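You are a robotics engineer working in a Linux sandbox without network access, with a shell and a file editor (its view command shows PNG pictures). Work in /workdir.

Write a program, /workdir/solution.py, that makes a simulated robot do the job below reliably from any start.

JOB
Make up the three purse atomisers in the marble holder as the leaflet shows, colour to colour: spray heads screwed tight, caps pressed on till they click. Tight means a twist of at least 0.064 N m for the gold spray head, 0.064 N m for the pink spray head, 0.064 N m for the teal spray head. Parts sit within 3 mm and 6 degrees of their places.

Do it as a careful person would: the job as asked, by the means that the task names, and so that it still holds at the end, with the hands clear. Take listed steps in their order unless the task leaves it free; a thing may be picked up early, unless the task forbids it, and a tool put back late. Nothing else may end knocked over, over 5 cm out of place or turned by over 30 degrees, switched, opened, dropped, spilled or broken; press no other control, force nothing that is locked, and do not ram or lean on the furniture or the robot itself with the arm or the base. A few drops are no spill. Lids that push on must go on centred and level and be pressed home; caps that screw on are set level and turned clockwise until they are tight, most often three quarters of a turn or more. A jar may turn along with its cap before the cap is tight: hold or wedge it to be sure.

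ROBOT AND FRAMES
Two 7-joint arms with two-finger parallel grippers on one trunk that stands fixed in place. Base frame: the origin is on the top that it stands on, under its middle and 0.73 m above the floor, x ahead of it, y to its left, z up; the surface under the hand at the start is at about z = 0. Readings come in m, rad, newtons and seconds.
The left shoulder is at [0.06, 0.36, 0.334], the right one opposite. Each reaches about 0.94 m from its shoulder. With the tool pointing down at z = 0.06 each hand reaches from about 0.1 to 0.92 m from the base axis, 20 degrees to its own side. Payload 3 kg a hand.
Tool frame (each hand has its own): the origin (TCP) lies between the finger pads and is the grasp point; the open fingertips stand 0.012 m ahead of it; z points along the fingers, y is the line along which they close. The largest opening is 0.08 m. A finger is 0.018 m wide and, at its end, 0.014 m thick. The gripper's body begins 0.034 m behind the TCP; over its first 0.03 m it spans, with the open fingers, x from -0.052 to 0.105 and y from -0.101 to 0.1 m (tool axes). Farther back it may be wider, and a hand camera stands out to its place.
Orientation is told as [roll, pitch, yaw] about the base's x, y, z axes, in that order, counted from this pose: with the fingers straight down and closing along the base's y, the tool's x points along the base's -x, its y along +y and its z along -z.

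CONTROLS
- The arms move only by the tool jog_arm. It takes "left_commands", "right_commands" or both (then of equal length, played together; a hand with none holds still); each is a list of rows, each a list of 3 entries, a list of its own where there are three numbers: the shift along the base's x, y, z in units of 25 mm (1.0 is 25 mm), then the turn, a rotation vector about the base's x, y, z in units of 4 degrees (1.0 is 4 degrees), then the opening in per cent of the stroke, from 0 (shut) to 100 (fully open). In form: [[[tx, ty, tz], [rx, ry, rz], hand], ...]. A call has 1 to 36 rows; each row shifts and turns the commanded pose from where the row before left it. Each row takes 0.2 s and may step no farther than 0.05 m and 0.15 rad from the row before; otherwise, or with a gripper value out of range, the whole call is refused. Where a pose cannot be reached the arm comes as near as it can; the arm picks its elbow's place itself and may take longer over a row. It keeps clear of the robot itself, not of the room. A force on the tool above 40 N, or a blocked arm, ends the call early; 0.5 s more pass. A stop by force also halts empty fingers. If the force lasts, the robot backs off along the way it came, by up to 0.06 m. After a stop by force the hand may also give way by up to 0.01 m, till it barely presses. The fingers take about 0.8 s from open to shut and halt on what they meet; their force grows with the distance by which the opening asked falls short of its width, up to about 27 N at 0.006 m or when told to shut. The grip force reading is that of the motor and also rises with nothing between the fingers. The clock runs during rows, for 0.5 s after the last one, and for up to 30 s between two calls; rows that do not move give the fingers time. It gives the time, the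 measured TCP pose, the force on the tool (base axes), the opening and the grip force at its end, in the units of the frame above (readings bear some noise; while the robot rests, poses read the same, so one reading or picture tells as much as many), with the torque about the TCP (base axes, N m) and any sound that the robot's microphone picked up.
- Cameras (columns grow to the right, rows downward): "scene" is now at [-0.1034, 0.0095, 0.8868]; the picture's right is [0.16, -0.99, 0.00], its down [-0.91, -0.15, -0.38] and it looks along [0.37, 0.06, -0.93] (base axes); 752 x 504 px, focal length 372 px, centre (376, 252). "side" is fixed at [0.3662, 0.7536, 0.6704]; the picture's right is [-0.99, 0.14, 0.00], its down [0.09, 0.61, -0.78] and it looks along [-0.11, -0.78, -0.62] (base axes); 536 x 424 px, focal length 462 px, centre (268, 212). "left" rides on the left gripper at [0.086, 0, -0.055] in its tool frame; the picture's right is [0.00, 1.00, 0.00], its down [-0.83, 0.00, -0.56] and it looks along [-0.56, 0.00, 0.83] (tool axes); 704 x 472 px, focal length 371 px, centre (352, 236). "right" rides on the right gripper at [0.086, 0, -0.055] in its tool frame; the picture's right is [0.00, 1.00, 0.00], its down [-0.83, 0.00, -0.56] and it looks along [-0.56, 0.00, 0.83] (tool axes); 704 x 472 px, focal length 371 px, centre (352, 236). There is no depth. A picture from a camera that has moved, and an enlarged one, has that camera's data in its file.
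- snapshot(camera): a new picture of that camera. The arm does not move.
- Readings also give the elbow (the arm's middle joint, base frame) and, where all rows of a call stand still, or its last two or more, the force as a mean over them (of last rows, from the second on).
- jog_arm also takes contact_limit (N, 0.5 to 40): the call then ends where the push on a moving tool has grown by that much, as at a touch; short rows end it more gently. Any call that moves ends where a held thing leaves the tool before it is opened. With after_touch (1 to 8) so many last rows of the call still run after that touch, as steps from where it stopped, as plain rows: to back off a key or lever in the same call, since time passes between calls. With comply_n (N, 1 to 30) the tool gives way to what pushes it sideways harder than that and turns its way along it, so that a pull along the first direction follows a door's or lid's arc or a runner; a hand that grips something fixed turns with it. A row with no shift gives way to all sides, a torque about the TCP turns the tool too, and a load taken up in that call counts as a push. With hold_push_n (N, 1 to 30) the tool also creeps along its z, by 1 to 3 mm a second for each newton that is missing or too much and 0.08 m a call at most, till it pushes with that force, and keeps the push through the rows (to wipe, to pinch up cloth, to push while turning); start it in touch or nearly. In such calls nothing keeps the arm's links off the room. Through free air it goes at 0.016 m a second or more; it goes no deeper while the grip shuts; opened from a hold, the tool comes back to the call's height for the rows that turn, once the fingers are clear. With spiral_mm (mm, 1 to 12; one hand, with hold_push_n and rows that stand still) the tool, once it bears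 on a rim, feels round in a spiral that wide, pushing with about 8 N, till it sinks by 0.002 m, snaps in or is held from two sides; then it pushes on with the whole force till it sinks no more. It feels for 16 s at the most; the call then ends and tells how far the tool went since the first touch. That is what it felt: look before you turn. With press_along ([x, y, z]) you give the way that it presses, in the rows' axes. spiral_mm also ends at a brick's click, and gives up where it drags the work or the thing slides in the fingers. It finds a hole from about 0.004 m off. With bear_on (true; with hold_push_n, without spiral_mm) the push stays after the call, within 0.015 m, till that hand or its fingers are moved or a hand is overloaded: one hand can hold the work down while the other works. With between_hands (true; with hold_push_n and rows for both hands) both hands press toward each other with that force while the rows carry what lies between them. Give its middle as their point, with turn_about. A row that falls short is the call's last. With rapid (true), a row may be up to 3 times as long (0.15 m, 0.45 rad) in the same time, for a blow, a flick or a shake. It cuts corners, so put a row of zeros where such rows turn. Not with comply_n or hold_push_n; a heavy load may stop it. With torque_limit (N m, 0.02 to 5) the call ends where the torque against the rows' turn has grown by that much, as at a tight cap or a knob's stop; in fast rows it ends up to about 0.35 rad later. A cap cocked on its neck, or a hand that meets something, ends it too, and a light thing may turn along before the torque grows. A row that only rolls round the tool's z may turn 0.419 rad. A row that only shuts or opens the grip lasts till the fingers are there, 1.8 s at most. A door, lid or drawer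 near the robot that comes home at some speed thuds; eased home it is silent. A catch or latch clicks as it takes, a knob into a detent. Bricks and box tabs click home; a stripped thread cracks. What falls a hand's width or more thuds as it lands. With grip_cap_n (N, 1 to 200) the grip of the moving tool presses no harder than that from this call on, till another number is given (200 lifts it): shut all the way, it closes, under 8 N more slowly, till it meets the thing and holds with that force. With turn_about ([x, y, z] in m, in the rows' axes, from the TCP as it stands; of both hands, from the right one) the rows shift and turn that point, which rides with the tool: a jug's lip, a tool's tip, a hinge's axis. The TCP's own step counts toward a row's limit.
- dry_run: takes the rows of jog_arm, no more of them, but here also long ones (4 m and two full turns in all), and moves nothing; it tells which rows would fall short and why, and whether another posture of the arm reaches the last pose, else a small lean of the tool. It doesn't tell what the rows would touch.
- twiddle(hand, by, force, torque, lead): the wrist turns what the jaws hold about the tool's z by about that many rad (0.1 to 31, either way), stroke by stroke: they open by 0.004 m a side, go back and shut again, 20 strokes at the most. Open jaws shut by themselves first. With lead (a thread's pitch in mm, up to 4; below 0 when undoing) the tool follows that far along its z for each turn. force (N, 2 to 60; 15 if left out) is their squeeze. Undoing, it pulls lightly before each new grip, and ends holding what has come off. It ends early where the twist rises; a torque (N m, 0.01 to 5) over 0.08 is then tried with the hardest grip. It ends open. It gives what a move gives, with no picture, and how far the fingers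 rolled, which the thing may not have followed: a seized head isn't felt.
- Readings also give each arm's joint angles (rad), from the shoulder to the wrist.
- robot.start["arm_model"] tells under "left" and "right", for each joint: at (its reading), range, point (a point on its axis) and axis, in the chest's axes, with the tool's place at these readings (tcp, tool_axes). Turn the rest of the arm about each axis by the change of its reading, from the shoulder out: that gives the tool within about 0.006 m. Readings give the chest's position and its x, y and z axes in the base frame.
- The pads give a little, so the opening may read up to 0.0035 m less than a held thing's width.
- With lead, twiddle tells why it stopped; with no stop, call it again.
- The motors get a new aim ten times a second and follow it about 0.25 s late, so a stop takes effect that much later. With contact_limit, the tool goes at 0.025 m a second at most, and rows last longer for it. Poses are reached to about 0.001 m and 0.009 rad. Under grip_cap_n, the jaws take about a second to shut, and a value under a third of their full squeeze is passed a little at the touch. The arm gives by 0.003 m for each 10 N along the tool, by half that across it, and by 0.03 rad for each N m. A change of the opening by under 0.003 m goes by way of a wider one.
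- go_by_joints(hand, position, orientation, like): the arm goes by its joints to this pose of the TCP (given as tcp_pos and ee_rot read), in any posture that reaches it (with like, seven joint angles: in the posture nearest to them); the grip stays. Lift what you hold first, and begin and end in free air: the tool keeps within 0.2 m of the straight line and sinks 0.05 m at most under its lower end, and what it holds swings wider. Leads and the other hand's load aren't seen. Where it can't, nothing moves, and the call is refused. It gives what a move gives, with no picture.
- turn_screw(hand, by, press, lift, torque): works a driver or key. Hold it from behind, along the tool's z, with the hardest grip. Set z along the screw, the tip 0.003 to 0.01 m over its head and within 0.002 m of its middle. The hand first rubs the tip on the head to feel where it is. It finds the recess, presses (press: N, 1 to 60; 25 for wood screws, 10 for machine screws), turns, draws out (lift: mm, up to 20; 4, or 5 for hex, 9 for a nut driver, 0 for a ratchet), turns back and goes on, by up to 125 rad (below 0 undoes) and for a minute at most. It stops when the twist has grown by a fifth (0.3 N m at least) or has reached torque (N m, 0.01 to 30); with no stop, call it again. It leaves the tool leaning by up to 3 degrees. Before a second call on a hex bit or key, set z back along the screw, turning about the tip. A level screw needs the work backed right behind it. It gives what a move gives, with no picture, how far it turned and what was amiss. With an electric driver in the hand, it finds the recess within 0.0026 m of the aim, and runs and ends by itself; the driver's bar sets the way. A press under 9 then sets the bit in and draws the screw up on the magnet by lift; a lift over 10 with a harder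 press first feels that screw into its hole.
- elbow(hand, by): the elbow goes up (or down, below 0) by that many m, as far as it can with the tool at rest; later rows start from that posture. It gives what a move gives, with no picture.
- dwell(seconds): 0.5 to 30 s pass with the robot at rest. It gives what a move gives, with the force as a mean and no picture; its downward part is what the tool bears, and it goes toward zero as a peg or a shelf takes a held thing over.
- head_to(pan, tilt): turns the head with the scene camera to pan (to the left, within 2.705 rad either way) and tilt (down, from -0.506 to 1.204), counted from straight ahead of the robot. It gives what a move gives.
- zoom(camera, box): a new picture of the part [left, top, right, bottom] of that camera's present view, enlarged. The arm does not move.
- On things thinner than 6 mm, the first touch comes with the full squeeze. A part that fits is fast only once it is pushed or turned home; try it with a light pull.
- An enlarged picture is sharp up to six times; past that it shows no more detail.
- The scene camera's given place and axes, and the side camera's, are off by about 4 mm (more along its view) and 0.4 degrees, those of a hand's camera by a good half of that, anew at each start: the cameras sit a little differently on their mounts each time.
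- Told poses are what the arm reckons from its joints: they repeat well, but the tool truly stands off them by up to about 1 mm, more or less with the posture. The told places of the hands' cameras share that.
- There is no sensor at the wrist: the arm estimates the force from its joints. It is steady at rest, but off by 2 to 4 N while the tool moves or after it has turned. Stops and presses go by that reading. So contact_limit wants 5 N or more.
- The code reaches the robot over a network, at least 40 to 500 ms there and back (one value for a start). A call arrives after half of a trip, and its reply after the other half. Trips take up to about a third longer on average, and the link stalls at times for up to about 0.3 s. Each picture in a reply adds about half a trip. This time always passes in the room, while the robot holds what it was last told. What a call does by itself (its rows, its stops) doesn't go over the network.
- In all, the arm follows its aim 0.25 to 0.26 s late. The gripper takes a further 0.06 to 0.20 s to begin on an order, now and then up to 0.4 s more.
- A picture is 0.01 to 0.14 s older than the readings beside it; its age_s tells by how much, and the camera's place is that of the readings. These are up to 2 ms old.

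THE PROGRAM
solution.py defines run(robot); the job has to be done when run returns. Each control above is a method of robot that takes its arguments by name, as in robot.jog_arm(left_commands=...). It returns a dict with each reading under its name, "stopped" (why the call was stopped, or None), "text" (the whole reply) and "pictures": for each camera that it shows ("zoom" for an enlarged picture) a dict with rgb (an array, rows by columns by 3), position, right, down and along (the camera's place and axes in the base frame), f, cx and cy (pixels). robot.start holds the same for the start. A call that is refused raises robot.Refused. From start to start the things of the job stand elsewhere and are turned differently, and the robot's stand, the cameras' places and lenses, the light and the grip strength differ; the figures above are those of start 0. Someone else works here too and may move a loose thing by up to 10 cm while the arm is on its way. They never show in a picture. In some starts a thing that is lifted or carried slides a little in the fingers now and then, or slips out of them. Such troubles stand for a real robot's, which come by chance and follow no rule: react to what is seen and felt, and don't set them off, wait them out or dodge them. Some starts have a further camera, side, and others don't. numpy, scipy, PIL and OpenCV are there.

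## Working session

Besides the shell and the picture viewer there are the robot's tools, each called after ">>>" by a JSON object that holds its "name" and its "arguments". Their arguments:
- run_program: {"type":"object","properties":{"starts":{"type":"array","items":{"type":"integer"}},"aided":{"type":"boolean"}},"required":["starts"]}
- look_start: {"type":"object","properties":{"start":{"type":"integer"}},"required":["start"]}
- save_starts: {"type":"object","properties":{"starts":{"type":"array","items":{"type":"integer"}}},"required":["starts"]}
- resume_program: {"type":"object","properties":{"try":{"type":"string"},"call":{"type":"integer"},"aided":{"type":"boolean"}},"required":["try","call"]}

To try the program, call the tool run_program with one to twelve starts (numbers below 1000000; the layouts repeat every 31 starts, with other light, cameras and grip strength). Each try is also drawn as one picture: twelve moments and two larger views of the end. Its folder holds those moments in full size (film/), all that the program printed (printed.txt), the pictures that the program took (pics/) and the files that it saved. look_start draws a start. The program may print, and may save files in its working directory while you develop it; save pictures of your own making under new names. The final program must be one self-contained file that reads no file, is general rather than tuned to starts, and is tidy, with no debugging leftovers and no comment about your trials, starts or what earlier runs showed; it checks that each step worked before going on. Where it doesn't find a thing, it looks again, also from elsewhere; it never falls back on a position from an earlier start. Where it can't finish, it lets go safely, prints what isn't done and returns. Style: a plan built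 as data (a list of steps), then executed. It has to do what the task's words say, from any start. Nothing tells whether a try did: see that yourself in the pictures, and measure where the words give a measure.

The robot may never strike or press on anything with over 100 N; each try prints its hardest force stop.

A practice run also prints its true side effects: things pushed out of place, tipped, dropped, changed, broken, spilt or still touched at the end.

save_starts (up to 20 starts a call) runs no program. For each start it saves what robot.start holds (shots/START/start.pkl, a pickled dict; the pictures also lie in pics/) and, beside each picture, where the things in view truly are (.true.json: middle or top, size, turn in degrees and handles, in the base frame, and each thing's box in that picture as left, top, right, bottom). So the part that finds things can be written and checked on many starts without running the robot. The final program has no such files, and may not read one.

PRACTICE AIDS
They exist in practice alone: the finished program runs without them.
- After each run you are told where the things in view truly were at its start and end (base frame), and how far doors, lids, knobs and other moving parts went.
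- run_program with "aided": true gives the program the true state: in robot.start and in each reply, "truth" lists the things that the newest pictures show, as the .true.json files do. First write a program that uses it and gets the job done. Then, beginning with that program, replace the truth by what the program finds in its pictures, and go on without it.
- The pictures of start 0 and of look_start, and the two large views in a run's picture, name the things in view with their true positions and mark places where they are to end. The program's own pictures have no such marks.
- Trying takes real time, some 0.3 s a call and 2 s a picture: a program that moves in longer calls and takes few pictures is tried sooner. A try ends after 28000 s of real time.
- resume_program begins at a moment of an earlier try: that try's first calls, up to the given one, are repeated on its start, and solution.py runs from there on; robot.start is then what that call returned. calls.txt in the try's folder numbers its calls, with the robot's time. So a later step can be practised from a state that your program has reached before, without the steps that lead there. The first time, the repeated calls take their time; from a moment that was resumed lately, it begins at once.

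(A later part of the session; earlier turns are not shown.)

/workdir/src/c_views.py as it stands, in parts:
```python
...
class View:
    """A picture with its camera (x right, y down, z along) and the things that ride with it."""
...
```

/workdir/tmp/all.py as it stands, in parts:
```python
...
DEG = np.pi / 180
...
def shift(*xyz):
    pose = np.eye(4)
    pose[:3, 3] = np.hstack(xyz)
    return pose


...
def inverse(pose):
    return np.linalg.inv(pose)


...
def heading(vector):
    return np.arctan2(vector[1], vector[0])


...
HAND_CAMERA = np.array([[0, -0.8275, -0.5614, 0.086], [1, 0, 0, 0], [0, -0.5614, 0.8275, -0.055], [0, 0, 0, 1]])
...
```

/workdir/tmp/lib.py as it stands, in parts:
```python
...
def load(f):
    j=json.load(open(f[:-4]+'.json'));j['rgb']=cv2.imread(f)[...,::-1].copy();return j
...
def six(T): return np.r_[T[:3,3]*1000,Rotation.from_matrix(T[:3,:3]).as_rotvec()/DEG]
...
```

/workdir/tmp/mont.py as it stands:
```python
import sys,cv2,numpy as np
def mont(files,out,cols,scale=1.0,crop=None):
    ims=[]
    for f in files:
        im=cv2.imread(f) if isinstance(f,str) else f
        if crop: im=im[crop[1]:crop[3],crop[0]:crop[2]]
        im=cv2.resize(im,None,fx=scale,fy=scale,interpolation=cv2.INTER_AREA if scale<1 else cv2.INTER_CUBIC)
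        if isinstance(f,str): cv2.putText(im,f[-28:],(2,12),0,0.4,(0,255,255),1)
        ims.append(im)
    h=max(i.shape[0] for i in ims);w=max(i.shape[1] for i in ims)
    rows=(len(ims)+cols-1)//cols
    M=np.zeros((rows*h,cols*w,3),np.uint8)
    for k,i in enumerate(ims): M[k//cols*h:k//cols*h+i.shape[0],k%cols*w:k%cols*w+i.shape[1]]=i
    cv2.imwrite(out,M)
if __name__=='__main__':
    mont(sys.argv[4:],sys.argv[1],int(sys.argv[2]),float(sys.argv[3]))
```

View /workdir/tmp/a.png

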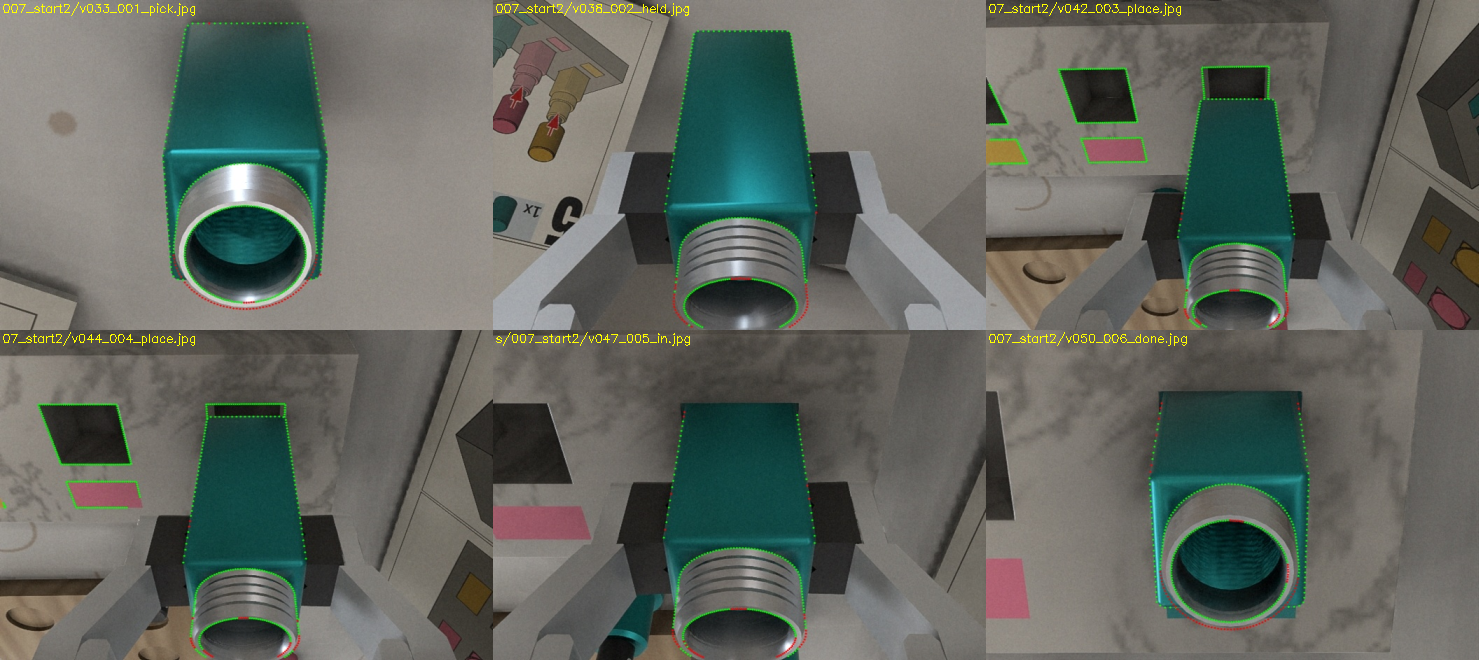

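```bash
cd /workdir; cat > tmp/t3.py <<'E'
from lib import *
for f in sorted(glob.glob('runs/007_start2/v*.pkl')):
    d=pickle.load(open(f,'rb'));T=d['riders'][0][0]
    print(six(inverse(T@HAND_CAMERA)@d['told']).round(2),round(heading(T[:,1])/DEG),((d['told']-T@HAND_CAMERA)[:3,3]*1000).round(2),'in cam',six(inverse(d['pose'])@d['things'][0][2])[:3].round(2))
L=pickle.load(open('runs/005_start2/log.pkl','rb'))
for p in L[2:9]+L[14:28:2]:
    T=shift(p['tp']);T[:3,:3]=p['tR'];v=View(p)
    print(p['side'],six(inverse(T@HAND_CAMERA)@v.told).round(2),round(heading(T[:,1])/DEG),((v.told-T@HAND_CAMERA)[:3,3]*1000).round(2))
E
python3 tmp/t3.py; wc -l src/*
```

```text
[-0.59 -0.79  1.51 -0.07 -0.02 -0.06] 113 [ 0.4  -0.46 -1.7 ] in cam [ -0.88 -32.54 194.89]
[-0.9  -0.6   1.47 -0.03  0.07 -0.05] 113 [ 0.66 -0.7  -1.56] in cam [ -0.72   8.8  139.74]
[ 0.22 -0.3   1.93 -0.07  0.06 -0.02] -2 [ 0.19 -0.84 -1.77] in cam [ -0.68   8.65 139.98]
[ 0.16 -0.27  1.87 -0.04  0.05 -0.1 ] -2 [ 0.13 -0.84 -1.7 ] in cam [ -0.65   8.73 140.  ]
[ 0.46 -0.4   2.03 -0.02  0.07 -0.07] -2 [ 0.43 -0.84 -1.9 ] in cam [ -0.74   8.39 139.7 ]
[ 0.63 -0.54  2.07 -0.04 -0.    0.06] -1 [ 0.62 -0.73 -2.01] in cam [ -0.45 -52.67 230.89]
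left [ 0.17 -1.74  1.19 -0.06  0.   -0.  ] 0 [ 0.18 -1.2  -1.73]
left [ 0.07 -1.73  1.19 -0.06  0.   -0.  ] 0 [ 0.08 -1.2  -1.73]
left [-0.83 -0.45  2.08 -0.16  0.06 -0.01] 90 [ 0.79 -0.83 -1.97]
left [-0.93 -0.91  1.4  -0.05 -0.03  0.  ] 150 [ 0.83 -0.44 -1.67]
left [ 0.01 -0.26  2.04 -0.03  0.03  0.03] 10 [ 0.17 -0.92 -1.83]
left [-0.41 -0.08  1.88 -0.05  0.03  0.04] 50 [ 0.49 -0.94 -1.6 ]
left [-0.23 -0.72  1.62 -0.11 -0.    0.03] 110 [ 0.36 -0.12 -1.74]
right [ 0.56 -0.1   0.69 -0.13  0.   -0.  ] 90 [ 0.31  0.56 -0.63]
right [ 0.56  0.59  1.09 -0.09 -0.   -0.05] 150 [ 0.06  1.23 -0.57]
right [ 0.07  0.61  1.1  -0.05 -0.02  0.02] -170 [-0.26  1.09 -0.57]
right [ 0.27 -0.54  0.6  -0.08  0.01  0.02] 20 [ 0.22  0.2  -0.8 ]
right [-0.14 -0.47  0.32 -0.03  0.06  0.02] 6 [-0.17  0.2  -0.53]
right [ 0.59 -0.28  0.93 -0.04 -0.02  0.  ] 96 [ 0.23  0.62 -0.93]
right [ 0.16  0.38  1.17 -0.09 -0.03 -0.03] -174 [-0.26  0.94 -0.76]
   76 src/a_head.py
  141 src/b_shapes.py
  173 src/c_views.py
  227 src/d_find.py
  173 src/e_arm.py
  187 src/f_cell.py
  119 src/g_survey.py
 1096 total
```

```bash
cd /workdir && ls src tmp runs && wc -l src/* && cat src/a_head.py src/b_shapes.py
```

```text
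runs:
003_start0
004_start2
005_start2
006_start0
006_start1
006_start11
006_start19
006_start20
006_start22
006_start8
006_start9
007_start2

src:
a_head.py
b_shapes.py
c_views.py
d_find.py
e_arm.py
f_cell.py
g_survey.py

tmp:
a.png
all.py
b.png
build.sh
dbg.py
dims.py
ed.py
kin.py
lib.py
mont.py
obst.py
r2.py
rect.py
t1.py
t2.py
t3.py
x1.py
   76 src/a_head.py
  141 src/b_shapes.py
  173 src/c_views.py
  227 src/d_find.py
  173 src/e_arm.py
  187 src/f_cell.py
  119 src/g_survey.py
 1096 total
"""Makes up three purse atomisers in the marble holder: cases, refills, spray heads, caps.

Shapes of the things are fitted to outlines in the pictures.  The holder serves as the target
on which the cameras are calibrated.  Every move is checked against the model of the table.
"""
import itertools
from dataclasses import dataclass
from functools import cache, cached_property

import cv2
import numpy as np
from scipy.spatial import ConvexHull
from scipy.spatial.transform import Rotation

MM = 0.001
DEG = np.pi / 180
UP = np.array([0.0, 0.0, 1.0])
COLOURS = ("gold", "pink", "teal")


class Trouble(Exception):
    """A step did not go as planned."""


# ---------------------------------------------------------------- poses (4 x 4 matrices)

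def shift(*xyz):
    pose = np.eye(4)
    pose[:3, 3] = np.hstack(xyz)
    return pose


def turn(*rotvec):
    pose = np.eye(4)
    pose[:3, :3] = cv2.Rodrigues(np.hstack(rotvec).astype(float))[0]
    return pose


def inverse(pose):
    return np.linalg.inv(pose)


def carry(pose, points):
    """Points carried along by a pose, or by a stack of poses."""
    points = np.asarray(points, float)
    if points.ndim == 1:
        return pose[..., :3, :3] @ points + pose[..., :3, 3]
    return points @ np.swapaxes(pose[..., :3, :3], -1, -2) + pose[..., None, :3, 3]


def nudge(six):
    """The pose made of a shift and a rotation vector."""
    return shift(six[:3]) @ turn(six[3:])


def turn_between(start, end):
    """Rotation vector, in base axes, from one pose's orientation to the other's."""
    change = end[..., :3, :3] @ np.swapaxes(start[..., :3, :3], -1, -2)
    return Rotation.from_matrix(change).as_rotvec()


def length(vectors):
    return np.linalg.norm(vectors, axis=-1)


def tilt(pose):
    return np.arccos(np.clip(pose[2, 2], -1, 1))


def heading(vector):
    return np.arctan2(vector[1], vector[0])


FINGERS_DOWN = turn(0, np.pi, 0)


# ---------------------------------------------------------------- shapes of the things

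class Patch:
    """A flat convex mark on a face that looks along the thing's z axis (or against it)."""
    solid = False

    def __init__(self, paint, corners, facing=1):
        self.paint, self.corners, self.facing = paint, np.asarray(corners, float), facing


class Solid:
    """A convex body with a paint."""
    solid = True

    def __init__(self, paint, corners):
        self.paint, self.corners = paint, corners
        self.planes = np.unique(ConvexHull(corners).equations.round(7), axis=0)

    def entry(self, eye, points):
        """Where the rays from eye enter the body (1 is at their point; inf if they miss)."""
        rate = (points - eye) @ self.planes[:, :3].T
        rate[np.abs(rate) < 1e-12] = 1e-12
        share = -(self.planes[:, :3] @ eye + self.planes[:, 3]) / rate
        enters = np.where(rate < 0, share, 0).max(axis=1)
        leaves = np.where(rate > 0, share, np.inf).min(axis=1)
        return np.where(enters < leaves, enters, np.inf)


class Block(Solid):
    """A box from its extents in mm, with bevelled edges, set in a frame."""

    def __init__(self, paint, x, y, z, bevel=0.0, frame=np.eye(4)):
        extents = np.array([x, y, z]) * MM
        self.half = np.abs(extents[:, 1] - extents[:, 0]) / 2
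        middle = frame @ shift(extents.mean(axis=1))
        self.inward = inverse(middle)
        signs = np.array(list(itertools.product((-1, 1), repeat=3)))
        corners = np.vstack([signs * (self.half - bevel * MM * (1 - axis)) for axis in np.eye(3)])
        super().__init__(paint, carry(middle, np.unique(corners, axis=0)))

    def distance(self, points):
        over = np.abs(carry(self.inward, points)) - self.half
        return length(np.maximum(over, 0)) + np.minimum(over.max(axis=-1), 0)


class Drum(Solid):
    """A cylinder about the z axis from its measures in mm, with bevelled rims."""

    def __init__(self, paint, radius, low, high, low_bevel=0.0, high_bevel=0.0):
        self.radius, self.low, self.high = radius * MM, low * MM, high * MM
        rings = [circle(radius - low_bevel, low), circle(radius, low + low_bevel),
                 circle(radius, high - high_bevel), circle(radius - high_bevel, high)]
        super().__init__(paint, np.unique(np.vstack(rings), axis=0))

    def distance(self, points):
        out = length(points[..., :2]) - self.radius
        past = np.maximum(self.low - points[..., 2], points[..., 2] - self.high)
        return np.hypot(np.maximum(out, 0), np.maximum(past, 0)) + np.minimum(np.maximum(out, past), 0)


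def circle(radius, z, count=36):
    angles = np.arange(count) * 2 * np.pi / count
    return np.c_[radius * np.cos(angles), radius * np.sin(angles), np.full(count, z)] * MM


def oblong(x, y, width, depth, z):
    return np.array([[x + a * width / 2, y + b * depth / 2, z] for a in (-1, 1) for b in (-1, 1)]) * MM


SOCKETS = {"gold": (-62, 8), "pink": (0, 8), "teal": (62, 8)}
SHEET = turn(-30 * DEG, 0, 0)


@cache
def shape_of(kind, colour=None):
    """The pieces of a thing; its origin is the middle of its underside."""
    if kind == "case":
        return (Block(colour, (-13.9, 13.9), (-13.9, 13.9), (0, 59.9), 1.1),
                Drum("silver", 12, 59.9, 70, 0, 0.5), Patch("hollow", circle(10.1, 70)))
    if kind == "refill":
        return Drum("amber", 8.35, 0, 70.5, 0.8), Drum("silver", 8.3, 70.5, 80.1, 0, 1.1)
    if kind == "head":
        return (Drum(colour, 15, 0, 11.6, 0.4, 1), Drum(colour, 11.3, 11.6, 32.1, 0, 1.1),
                Drum("black", 6.8, 32.1, 44.3, 0, 1.1))
    if kind == "cap":
        return (Drum(colour, 15, 0, 37, 0.4, 1),)
    if kind == "holder":
        return (Block(None, (-100, 100), (-42, 42), (0, 30)),
                *(Patch("hollow", oblong(x, y, 29, 29, 30)) for x, y in SOCKETS.values()),
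                *(Patch(name, oblong(x, -24, 30, 16, 30.2)) for name, (x, _) in SOCKETS.items()))
    if kind == "board":
        return (Block("wood", (-85, 85), (-85, 85), (0, 16)),)
    if kind == "leaflet":
        return (Block(None, (-213, 213), (-4, 12), (0, 305), frame=SHEET),
                Block(None, (-150, 150), (120, 195), (0, 200)))
    if kind == "mast":
        return (Drum(None, 50, 0, 75), Block(None, (-90, 80), (-26, 26), (75, 110)),
                Block(None, (-22, 22), (-22, 22), (0, 850), 8, shift(0, 0, 0.1) @ turn(0, -13 * DEG, 0)))
    if kind == "arm foot":
        return Block(None, (-155, 20), (-97, 97), (0, 60)), Drum(None, 76, 0, 150)
    raise ValueError(kind)


def fingers_shape(opening):
    """The two fingers in the tool's frame, a little enlarged."""
    gap = opening / MM / 2
    return [block for side in (-1, 1) for block in (
        Block(None, (-10.5, 10.5), (side * (gap - 1), side * (gap + 17)), (-8, 13.5)),
        Block(None, (-12, 12), (side * (gap + 6), side * (gap + 28)), (-34, -8)))]


class Thing:
    """Something on the table, or in a hand, at a pose."""

    def __init__(self, kind, colour, pose, shape=None):
        self.kind, self.colour, self.pose = kind, colour, pose
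        self.shape = shape or shape_of(kind, colour)
        self.solids = [piece for piece in self.shape if piece.solid]
        self.corners = np.vstack([piece.corners for piece in self.solids])
        self.own_middle = (self.corners.min(axis=0) + self.corners.max(axis=0)) / 2
        self.radius = length(self.corners - self.own_middle).max()

    @property
    def middle(self):
        return carry(self.pose, self.own_middle)

    def distance(self, points):
        points = carry(inverse(self.pose), points)
        return np.min([piece.distance(points) for piece in self.solids], axis=0)

    def hides(self, eye, points):
        """Which of the points lie behind this thing, seen from eye."""
        rays = points - eye
        hidden = length(np.cross(rays, self.middle - eye)) < self.radius * length(rays)
        if hidden.any():
            inward = inverse(self.pose)
            entries = [piece.entry(carry(inward, eye), carry(inward, points[hidden])) for piece in self.solids]
            hidden[hidden] = np.min(entries, axis=0) < 1
        return hidden
```

```bash
cd /workdir && cat src/c_views.py src/d_find.py
```

```text
# ---------------------------------------------------------------- pictures and outline fitting

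HUES = {"gold": 43 * DEG, "amber": 37 * DEG, "wood": 33 * DEG, "pink": -14 * DEG, "teal": 180 * DEG}


class View:
    """A picture with its camera (x right, y down, z along) and the things that ride with it."""

    def __init__(self, picture, mount=np.eye(4), white=np.ones(3), riders=()):
        self.rgb, self.white, self.riders = picture["rgb"], white, list(riders)
        self.f = picture["f"]
        self.centre = np.array([picture["cx"], picture["cy"]]) - 0.5
        self.size = np.array(self.rgb.shape[1::-1])
        self.told = shift(picture["position"])
        axes = np.array([picture["right"], picture["down"], picture["along"]]).T
        self.told[:3, :3] = Rotation.from_matrix(axes).as_matrix()
        self.pose = self.told @ mount
        self.scale = self.f / self.pose[2, 3]       # pixels to the metre on the table, roughly

    def flatten(self, seen):
        """Pixels of points given in the camera's frame."""
        return self.centre + self.f * seen[..., :2] / np.maximum(seen[..., 2:], 1e-3)

    def pixels(self, points):
        return self.flatten(carry(inverse(self.pose), points))

    def point_at(self, pixel, height):
        """The point at that height which shows at the pixel."""
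        ray = self.pose[:3, :3] @ np.r_[(np.asarray(pixel) - self.centre) / self.f, 1]
        return self.pose[:3, 3] + ray * (height - self.pose[2, 3]) / ray[2]

    @cached_property
    def tones(self):
        """Per pixel: two coordinates of tint (zero for grey) and the log of the brightness."""
        smooth = cv2.GaussianBlur(self.rgb.astype(np.float32), (0, 0), 0.7)
        red, green, blue = cv2.split(smooth / self.white.astype(np.float32))
        bright = np.maximum(np.maximum(red, green), blue) + 8
        return cv2.merge([(red - (green + blue) / 2) / bright, 0.866 * (green - blue) / bright,
                          np.log(bright)])


def sample(image, pixels):
    """The image between its pixels; pixels is an array of rows x columns x 2."""
    return cv2.remap(image, pixels.astype(np.float32), None, cv2.INTER_LINEAR,
                     borderMode=cv2.BORDER_REPLICATE)


def white_of(rgb):
    """The colour cast of a picture that mostly shows grey things."""
    pixels = cv2.blur(rgb.astype(np.float32), (5, 5))[::5, ::5].reshape(-1, 3)
    pixels = pixels[(pixels.min(axis=1) > 30) & (pixels.max(axis=1) < 250)]
    casts = pixels / pixels.mean(axis=1, keepdims=True)
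    white = np.median(casts, axis=0)
    for _ in range(3):
        off = length(casts - white)
        white = casts[off <= np.median(off)].mean(axis=0)
    return white


def outline(view, shape, seen, others):
    """The visible outline of a shape whose pose in the camera's frame is `seen`.

    Gives points in the shape's frame, outward normals in the picture, and each point's paint.
    """
    eye = inverse(seen)[:3, 3]
    found = [(np.zeros((0, 3)), np.zeros((0, 2)), np.zeros(0, str))]
    for piece in shape:
        corners = carry(seen, piece.corners)
        turned_away = not piece.solid and (eye[2] - piece.corners[0, 2]) * piece.facing < 0.2 * length(eye)
        if piece.paint is None or turned_away or corners[:, 2].min() < 0.02:
            continue
        flat = view.flatten(corners)
        order = cv2.convexHull(flat.astype(np.float32), returnPoints=False)[:, 0]
        order = np.r_[order, order[0]]
        sides = np.diff(flat[order], axis=0)
        run = np.r_[0, np.cumsum(length(sides))]
        count = int(np.clip(run[-1] / 3, 12, 140))
        at = (np.arange(count) + 0.5) * run[-1] / count
        points = np.column_stack([np.interp(at, run, piece.corners[order, k]) for k in range(3)])
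        along = sides[np.searchsorted(run, at) - 1]
        normals = np.c_[along[:, 1], -along[:, 0]] / length(along)[:, None]
        keep = np.ones(count, bool)
        for other in shape:
            if other is not piece and other.solid:
                entry = other.entry(eye, points)
                keep &= np.isinf(entry) if other.paint == piece.paint else entry > 1 - 0.6 * MM / length(eye)
        found.append((points[keep], normals[keep], np.full(keep.sum(), piece.paint)))
    points, normals, paints = (np.concatenate(column) for column in zip(*found))
    flat = view.flatten(carry(seen, points))
    keep = np.all((flat > 4) & (flat < view.size - 5), axis=1)
    placed = carry(view.pose @ seen, points)
    for other in [*others, *view.riders]:
        keep[keep] = ~other.hides(view.pose[:3, 3], placed[keep])
    return points[keep], normals[keep], paints[keep]


def find_edges(view, flat, normals, paints, reach):
    """For each outline point the offset (px) of the best edge along its normal, and its strength."""
    offsets = np.arange(-np.ceil(reach) - 2, np.ceil(reach) + 3)
    lines = flat[:, None] + offsets[:, None] * normals[:, None]
    across = (normals[:, ::-1] * (1, -1))[:, None]
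    tones = sum(sample(view.tones, lines + side * across) for side in (-1.3, 0, 1.3)) / 3
    tint, light = length(tones[..., :2]), tones[..., 2]
    tint_rise, light_rise = tint[:, 2:] - tint[:, :-2], light[:, 2:] - light[:, :-2]
    strength = np.maximum(tint_rise, 0) + 0.25 * np.abs(light_rise)
    for paint in np.unique(paints):
        rows = paints == paint
        if paint in HUES:
            own = tones[rows, :, :2] @ (np.cos(HUES[paint]), np.sin(HUES[paint]))
            strength[rows] = own[:, :-2] - own[:, 2:]
        elif paint == "hollow":
            strength[rows] = 0.4 * light_rise[rows]
        elif paint == "black":
            strength[rows] = (tint_rise + 0.4 * light_rise)[rows]
    before, middle, after = strength[:, :-2], strength[:, 1:-1], strength[:, 2:]
    peaks = np.where((middle >= before) & (middle >= after), middle, 0)
    places = offsets[2:-2] + np.clip(0.5 * (after - before) / np.maximum(2 * middle - before - after, 1e-6), -1, 1)
    merit = np.tanh(peaks / 0.2) * (1 - 0.5 * np.abs(offsets[2:-2]) / offsets[-1])
    best = np.arange(len(flat)), merit.argmax(axis=1)
    return places[best], peaks[best]


def fit_outline(shape, views, place, spread, reach, others=()):
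    """Finds the unknowns for which the shape's outline lies on edges of all the views.

    place(x) gives the shape's pose in each camera's frame; x is expected within `spread` of
    zero, and edges within `reach` (m).  Gives x and, per view, the share of the outline matched.
    """
    spread = np.asarray(spread, float)
    x = np.zeros(len(spread))
    shares = [0.0] * len(views)
    for narrowing in (1, 1, 0.6, 0.35, 0.2, 0.1, 0, 0):
        marks = []
        for k, (view, seen) in enumerate(zip(views, place(x * spread))):
            points, normals, paints = outline(view, shape, seen, others)
            if len(points) >= 12:
                scale = view.f / carry(seen, points)[:, 2].mean()
                window = max(3, narrowing * reach * scale, 0.5 * MM * scale)
                flat = view.flatten(carry(seen, points))
                offsets, strength = find_edges(view, flat, normals, paints, window)
                trust = np.clip((strength - 0.025) / 0.08, 0, 1)
                marks.append((k, points, normals, flat + offsets[:, None] * normals, trust, window))
        if not marks:
            break

        def misses(guess):
            poses = place(guess * spread)
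            return [np.sum((views[k].flatten(carry(poses[k], points)) - edges) * normals, axis=1) / window
                    for k, points, normals, edges, _, window in marks]

        trust = np.concatenate([mark[4] for mark in marks])
        miss = np.concatenate(misses(x))
        slopes = np.column_stack([(np.concatenate(misses(x + 1e-3 * axis)) - miss) / 1e-3
                                  for axis in np.eye(len(x))])
        step = np.zeros(len(x))
        for width in (1.0, 0.5, 0.3, 0.25, 0.25):
            weights = 4 * trust / (1 + ((miss + slopes @ step) / width) ** 2) ** 2
            step = -np.linalg.solve(slopes.T * weights @ slopes + np.eye(len(x)), slopes.T * weights @ miss + x)
        x = x + step
        for mark, miss in zip(marks, misses(x)):
            shares[mark[0]] = float(np.mean((np.abs(miss) < 0.5) & (mark[4] > 0.1)))
    return x * spread, shares


def fit_pose(shape, pose, views, frame, spread, reach, others=()):
    """Refines a pose that may be off by `spread` (3 shifts, 3 turns) in the given frame."""
    cameras = [inverse(view.pose) @ frame for view in views]
    within = inverse(frame) @ pose
    x, shares = fit_outline(shape, views, lambda x: [camera @ nudge(x) @ within for camera in cameras],
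                            spread, reach, others)
    return frame @ nudge(x) @ within, shares


# ---------------------------------------------------------------- finding things in a picture

TINTS = {"gold": (41, 17, 0.35, 2), "pink": (-13, 22, 0.2, 2), "teal": (180, 30, 0.25, 2),
         "wood": (33, 14, 0.16, 0.35)}       # hue, its tolerance, least and most saturation
LEAFLET_SPOTS = {"pink": [(-22, 83), (-22, 103), (-22, 63), (127, 67), (-47, 199), (-149, 84)],
                 "gold": [(-54, 115), (-54, 75), (85, 67), (-69, 207), (-170, 92)],
                 "teal": [(12, 91), (12, 51), (170, 67), (-25, 190), (-127, 76)]}
RESTING_TILTS = {"case": (0, 68, 90, 180), "refill": (0, 75, 90), "head": (0, 101), "cap": (0, 65, 90)}
LOOSE = (6 * MM, 6 * MM, 4 * MM, 12 * DEG, 12 * DEG, 12 * DEG)
STANDING = (6 * MM, 6 * MM, 4 * MM, 0.3 * DEG, 0.3 * DEG, 10 * DEG)
FLAT = (6 * MM, 6 * MM, 0.3 * MM, 0.1 * DEG, 0.1 * DEG, 5 * DEG)


def in_work_area(point):
    return (point[..., 0] > -0.12) & (point[..., 0] < 0.72) & (np.abs(point[..., 1]) < 0.55)


def paint_maps(view):
    """For each paint, where the picture shows it (1) and where not (0)."""
    first, second, light = cv2.split(view.tones)
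    tint, hue = cv2.cartToPolar(first, second, angleInDegrees=True)
    maps = {paint: (np.abs((hue - own + 180) % 360 - 180) < within) & (tint > least) & (tint < most)
            for paint, (own, within, least, most) in TINTS.items()}
    coarse = np.clip(light[::4, ::4] * 40, 0, 255).astype(np.uint8)
    ground = cv2.resize(cv2.medianBlur(coarse, 41), light.shape[::-1]) / 40
    maps["black"] = (light < ground - 0.4) & (tint < 0.25)
    maps["hollow"] = light < ground - 0.3
    glitter = cv2.blur(np.abs(light - cv2.blur(light, (5, 5))), (5, 5))
    maps["silver"] = (tint < 0.17) * np.where((glitter > 0.025) | (light > ground + 0.2), 1, 0.45)
    maps["amber"] = maps["gold"]
    return {paint: where.astype(np.float32) for paint, where in maps.items()}


def paint_over(image, view, thing, value, origin=(0, 0)):
    """Fills the thing's pieces, the farthest first; value(piece) gives each one's filling."""
    seen = inverse(view.pose) @ thing.pose
    eye = inverse(seen)[:3, 3]
    top_first = eye[2] < thing.solids[0].corners[:, 2].max()
    for piece in thing.solids[::-1] if top_first else thing.shape:
        corners = carry(seen, piece.corners)
        if corners[:, 2].min() > 0.02:
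            hull = cv2.convexHull(np.round((view.flatten(corners) - origin) * 8).astype(np.int32))
            cv2.fillConvexPoly(image, hull, value(piece), shift=3)


def covered(view, things, margin):
    """The pixels that show one of the things, or lie within a margin (px) of them."""
    mask = np.zeros(view.rgb.shape[:2], np.uint8)
    for thing in things:
        paint_over(mask, view, thing, lambda piece: 1)
    return cv2.dilate(mask, np.ones((2 * margin + 1,) * 2, np.uint8)) > 0


def match_pattern(view, pattern):
    """The pose on the table at which a pattern, given as (map, points) pairs, scores best."""
    maps = [cv2.GaussianBlur(where, (0, 0), view.scale * 2.7 * MM) for where, _ in pattern]
    anchor = pattern[0][1][0]

    def poses_at(guesses):
        poses = np.tile(np.eye(4), (len(guesses), 1, 1))
        poses[:, :3, :3] = Rotation.from_rotvec(guesses[:, 2:] * UP).as_matrix()
        poses[:, :2, 3] = guesses[:, :2] - (poses[:, :3, :3] @ anchor)[:, :2]
        return poses

    def scores(guesses):
        poses = poses_at(guesses)
        values = [sample(where, view.pixels(carry(poses, points))) for where, (_, points) in zip(maps, pattern)]
        return np.hstack(values).mean(axis=1) * in_work_area(poses[:, :3, 3])

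    spacing = max(2, int(view.scale * 5.5 * MM))
    pixels = np.argwhere(maps[0][::spacing, ::spacing] > 0.4)[:, ::-1] * spacing
    if not len(pixels):
        return np.eye(4), 0.0
    places = np.array([view.point_at(pixel, anchor[2])[:2] for pixel in pixels[:20000]])
    tried = [np.c_[places, np.full(len(places), yaw)] for yaw in np.arange(0, 360, 3) * DEG]
    best = np.vstack(tried)[np.concatenate([scores(guesses) for guesses in tried]).argmax()]
    for step in (2, 1, 0.5):
        guesses = best + np.array(list(itertools.product(range(-3, 4), repeat=3))) * step * (MM, MM, DEG / 2)
        best = guesses[scores(guesses).argmax()]
    return poses_at(best[None])[0], scores(best[None])[0]


def find_leaflet(view, maps):
    pattern = [(maps[colour], carry(SHEET, [(x * MM, 0, z * MM) for x, z in spots]))
               for colour, spots in LEAFLET_SPOTS.items()]
    pose, score = match_pattern(view, pattern)
    return Thing("leaflet", None, pose) if score > 0.5 else None


def find_holder(view, maps, filled):
    """The holder, by its three labels and by the sockets that are not yet filled."""
    grey = 1 - np.max([maps[paint] for paint in (*TINTS, "black")], axis=0)
    pattern = [(maps[colour], oblong(SOCKETS[colour][0], -24, 18, 5, 30)) for colour in ("pink", "gold", "teal")]
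    pattern += [(maps[colour if colour in filled else "hollow"], oblong(*SOCKETS[colour], 16, 16, 30))
                for colour in COLOURS]
    pattern += [(grey, oblong(0, 0, width, 60, 30)) for width in (62, 180)]
    pose, score = match_pattern(view, pattern)
    return Thing("holder", None, pose) if score > 0.6 else None


def find_boards(view, maps):
    boards, wood = [], maps["wood"].copy()
    rim = np.vstack([oblong(0, 0, *sides, 0) for share in (0.3, 0.85) for sides in ((1, share), (share, 1))])
    while True:
        inside = np.vstack([np.zeros(3), rim * 100, rim * 162]) + 0.014 * UP
        pose, score = match_pattern(view, [(wood, inside), (1 - wood, rim * 182 + 0.01 * UP)])
        if score < 0.7:
            return boards
        boards.append(Thing("board", None, pose))
        wood[covered(view, boards[-1:], 3)] = 0


def resting_turns(kind):
    for lean in RESTING_TILTS[kind]:
        span = 360 if lean % 180 else 90 if kind == "case" else 1
        for yaw in range(0, span, 10):
            yield turn(0, 0, yaw * DEG) @ turn(0, lean * DEG, 0)


def rest_at(part, view, pixel, supports):
    """Puts the part's middle on the pixel's ray, as low as the table and the supports allow."""
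    part.pose = shift(-part.middle) @ part.pose
    corners = carry(part.pose, part.corners)
    height = -corners[:, 2].min()
    if part.kind == "refill" and tilt(part.pose) < 10 * DEG:
        height, supports = height + 4 * MM, []
    while any(thing.distance(corners + view.point_at(pixel, height)).min() < -4 * MM for thing in supports):
        height += 2 * MM
    part.pose = shift(view.point_at(pixel, height)) @ part.pose


def evidence(view, maps, part, reach):
    """How many pixels speak for the part, less those against it, for shifts up to reach (px)."""
    flat = view.pixels(carry(part.pose, part.corners))
    origin = np.floor(flat.min(axis=0))
    size = (flat.max(axis=0) - origin).astype(int) + 2
    numbers = {piece.paint: number for number, piece in enumerate(part.solids, 1)}
    drawn = np.zeros(size[::-1], np.uint8)
    paint_over(drawn, view, part, lambda piece: numbers.get(piece.paint, 0), origin)
    total = 0
    for paint, number in numbers.items():
        window = cv2.getRectSubPix(maps[paint], tuple(map(int, size + 2 * reach)), tuple(origin + (size - 1) / 2))
        total = total + cv2.matchTemplate(2 * window - 1, (drawn == number).astype(np.float32), cv2.TM_CCORR)
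    return total, np.count_nonzero(drawn)


def refit(part, views, others, reach=4 * MM):
    """Refines the pose of a resting part; gives the share of its outline matched in each view."""
    level = abs(part.pose[2, 2]) > np.cos(4 * DEG)
    spread = np.array(STANDING if level else LOOSE)
    if level and part.kind == "refill":
        spread[3:5] = 1.5 * DEG
    part.pose, shares = fit_pose(part.shape, part.pose, views, shift(part.middle), spread, reach, others)
    return shares


def set_cap_way(cap, views):
    """Turns a cap's pose end for end if the end that shows best is not the expected one."""
    def facing(view):
        eye = carry(inverse(cap.pose), view.pose[:3, 3]) - cap.own_middle
        return eye[2] / length(eye)

    view = max(views, key=lambda view: abs(facing(view)))
    top_shows = facing(view) > 0
    face = np.array([circle(radius, 37 * top_shows) for radius in (3, 6, 8, 10)])
    dim, bright = np.percentile(sample(view.tones, view.pixels(carry(cap.pose, face)))[..., 2], (5, 95))
    if top_shows == (bright - dim > 0.25):
        cap.pose = cap.pose @ shift(cap.own_middle) @ turn(np.pi, 0, 0) @ shift(-cap.own_middle)


def explain_blob(view, maps, pixel, reach, wanted, supports):
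    """The wanted part that best explains the colour round a pixel, and how well it does."""
    best, best_merit = None, 0.0
    for kind, colour in wanted:
        guesses = []
        for pose in resting_turns(kind):
            part = Thing(kind, colour, pose)
            rest_at(part, view, pixel, [])
            _, most, _, where = cv2.minMaxLoc(evidence(view, maps, part, reach)[0])
            guesses.append((most, part, pixel + where - reach))
        guesses.sort(key=lambda guess: -guess[0])
        for most, part, where in guesses[:3]:
            if most > 0:
                rest_at(part, view, where, supports)
                share = refit(part, [view], supports)[0]
                total, area = evidence(view, maps, part, 0)
                merit = share * (1 + total[0, 0] / area) / 2 * (1.05 if tilt(part.pose) < 4 * DEG else 1)
                if merit > best_merit:
                    best, best_merit = part, merit
    return best, best_merit


def find_parts(view, maps, wanted, known, supports):
    """The wanted parts, given as (kind, colour), that show beside the known things."""
    open_pixels = ~covered(view, known, 6)
    found = []
    for colour in COLOURS:
        kinds = sorted({(kind, own) for kind, own in wanted if (own or "gold") == colour}, key=str)
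        left = cv2.morphologyEx((maps[colour] * open_pixels).astype(np.uint8), cv2.MORPH_OPEN, np.ones((5, 5)))
        for _ in range(14 if kinds else 0):
            count, blobs, stats, middles = cv2.connectedComponentsWithStats(left)
            largest = 1 + stats[1:, 4].argmax() if count > 1 else 0
            if not largest or stats[largest, 4] < (view.scale * 9 * MM) ** 2:
                break
            part, merit = None, 0
            if in_work_area(view.point_at(middles[largest], 0.02)):
                reach = int(stats[largest, 2:4].max() / 2)
                part, merit = explain_blob(view, maps, middles[largest], reach, kinds, supports)
            taken = covered(view, [part], 4) if merit > 0.35 else None
            if taken is not None and left[taken].mean() > 0.2:
                found.append((merit, part))
                left[taken] = 0
                maps = {paint: np.where(taken, 0.4 * where, where) for paint, where in maps.items()}
            else:
                left[blobs == largest] = 0
    parts, missing = [], list(wanted)
    for merit, part in sorted(found, key=lambda pair: -pair[0]):
        part.merit = merit  #DBG
        if (part.kind, part.colour) in missing:
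            missing.remove((part.kind, part.colour))
            parts.append(part)
            if part.kind == "cap":
                set_cap_way(part, [view])
        else: print("extra", part.kind, part.colour, merit, part.middle)  #DBG
    return parts
```

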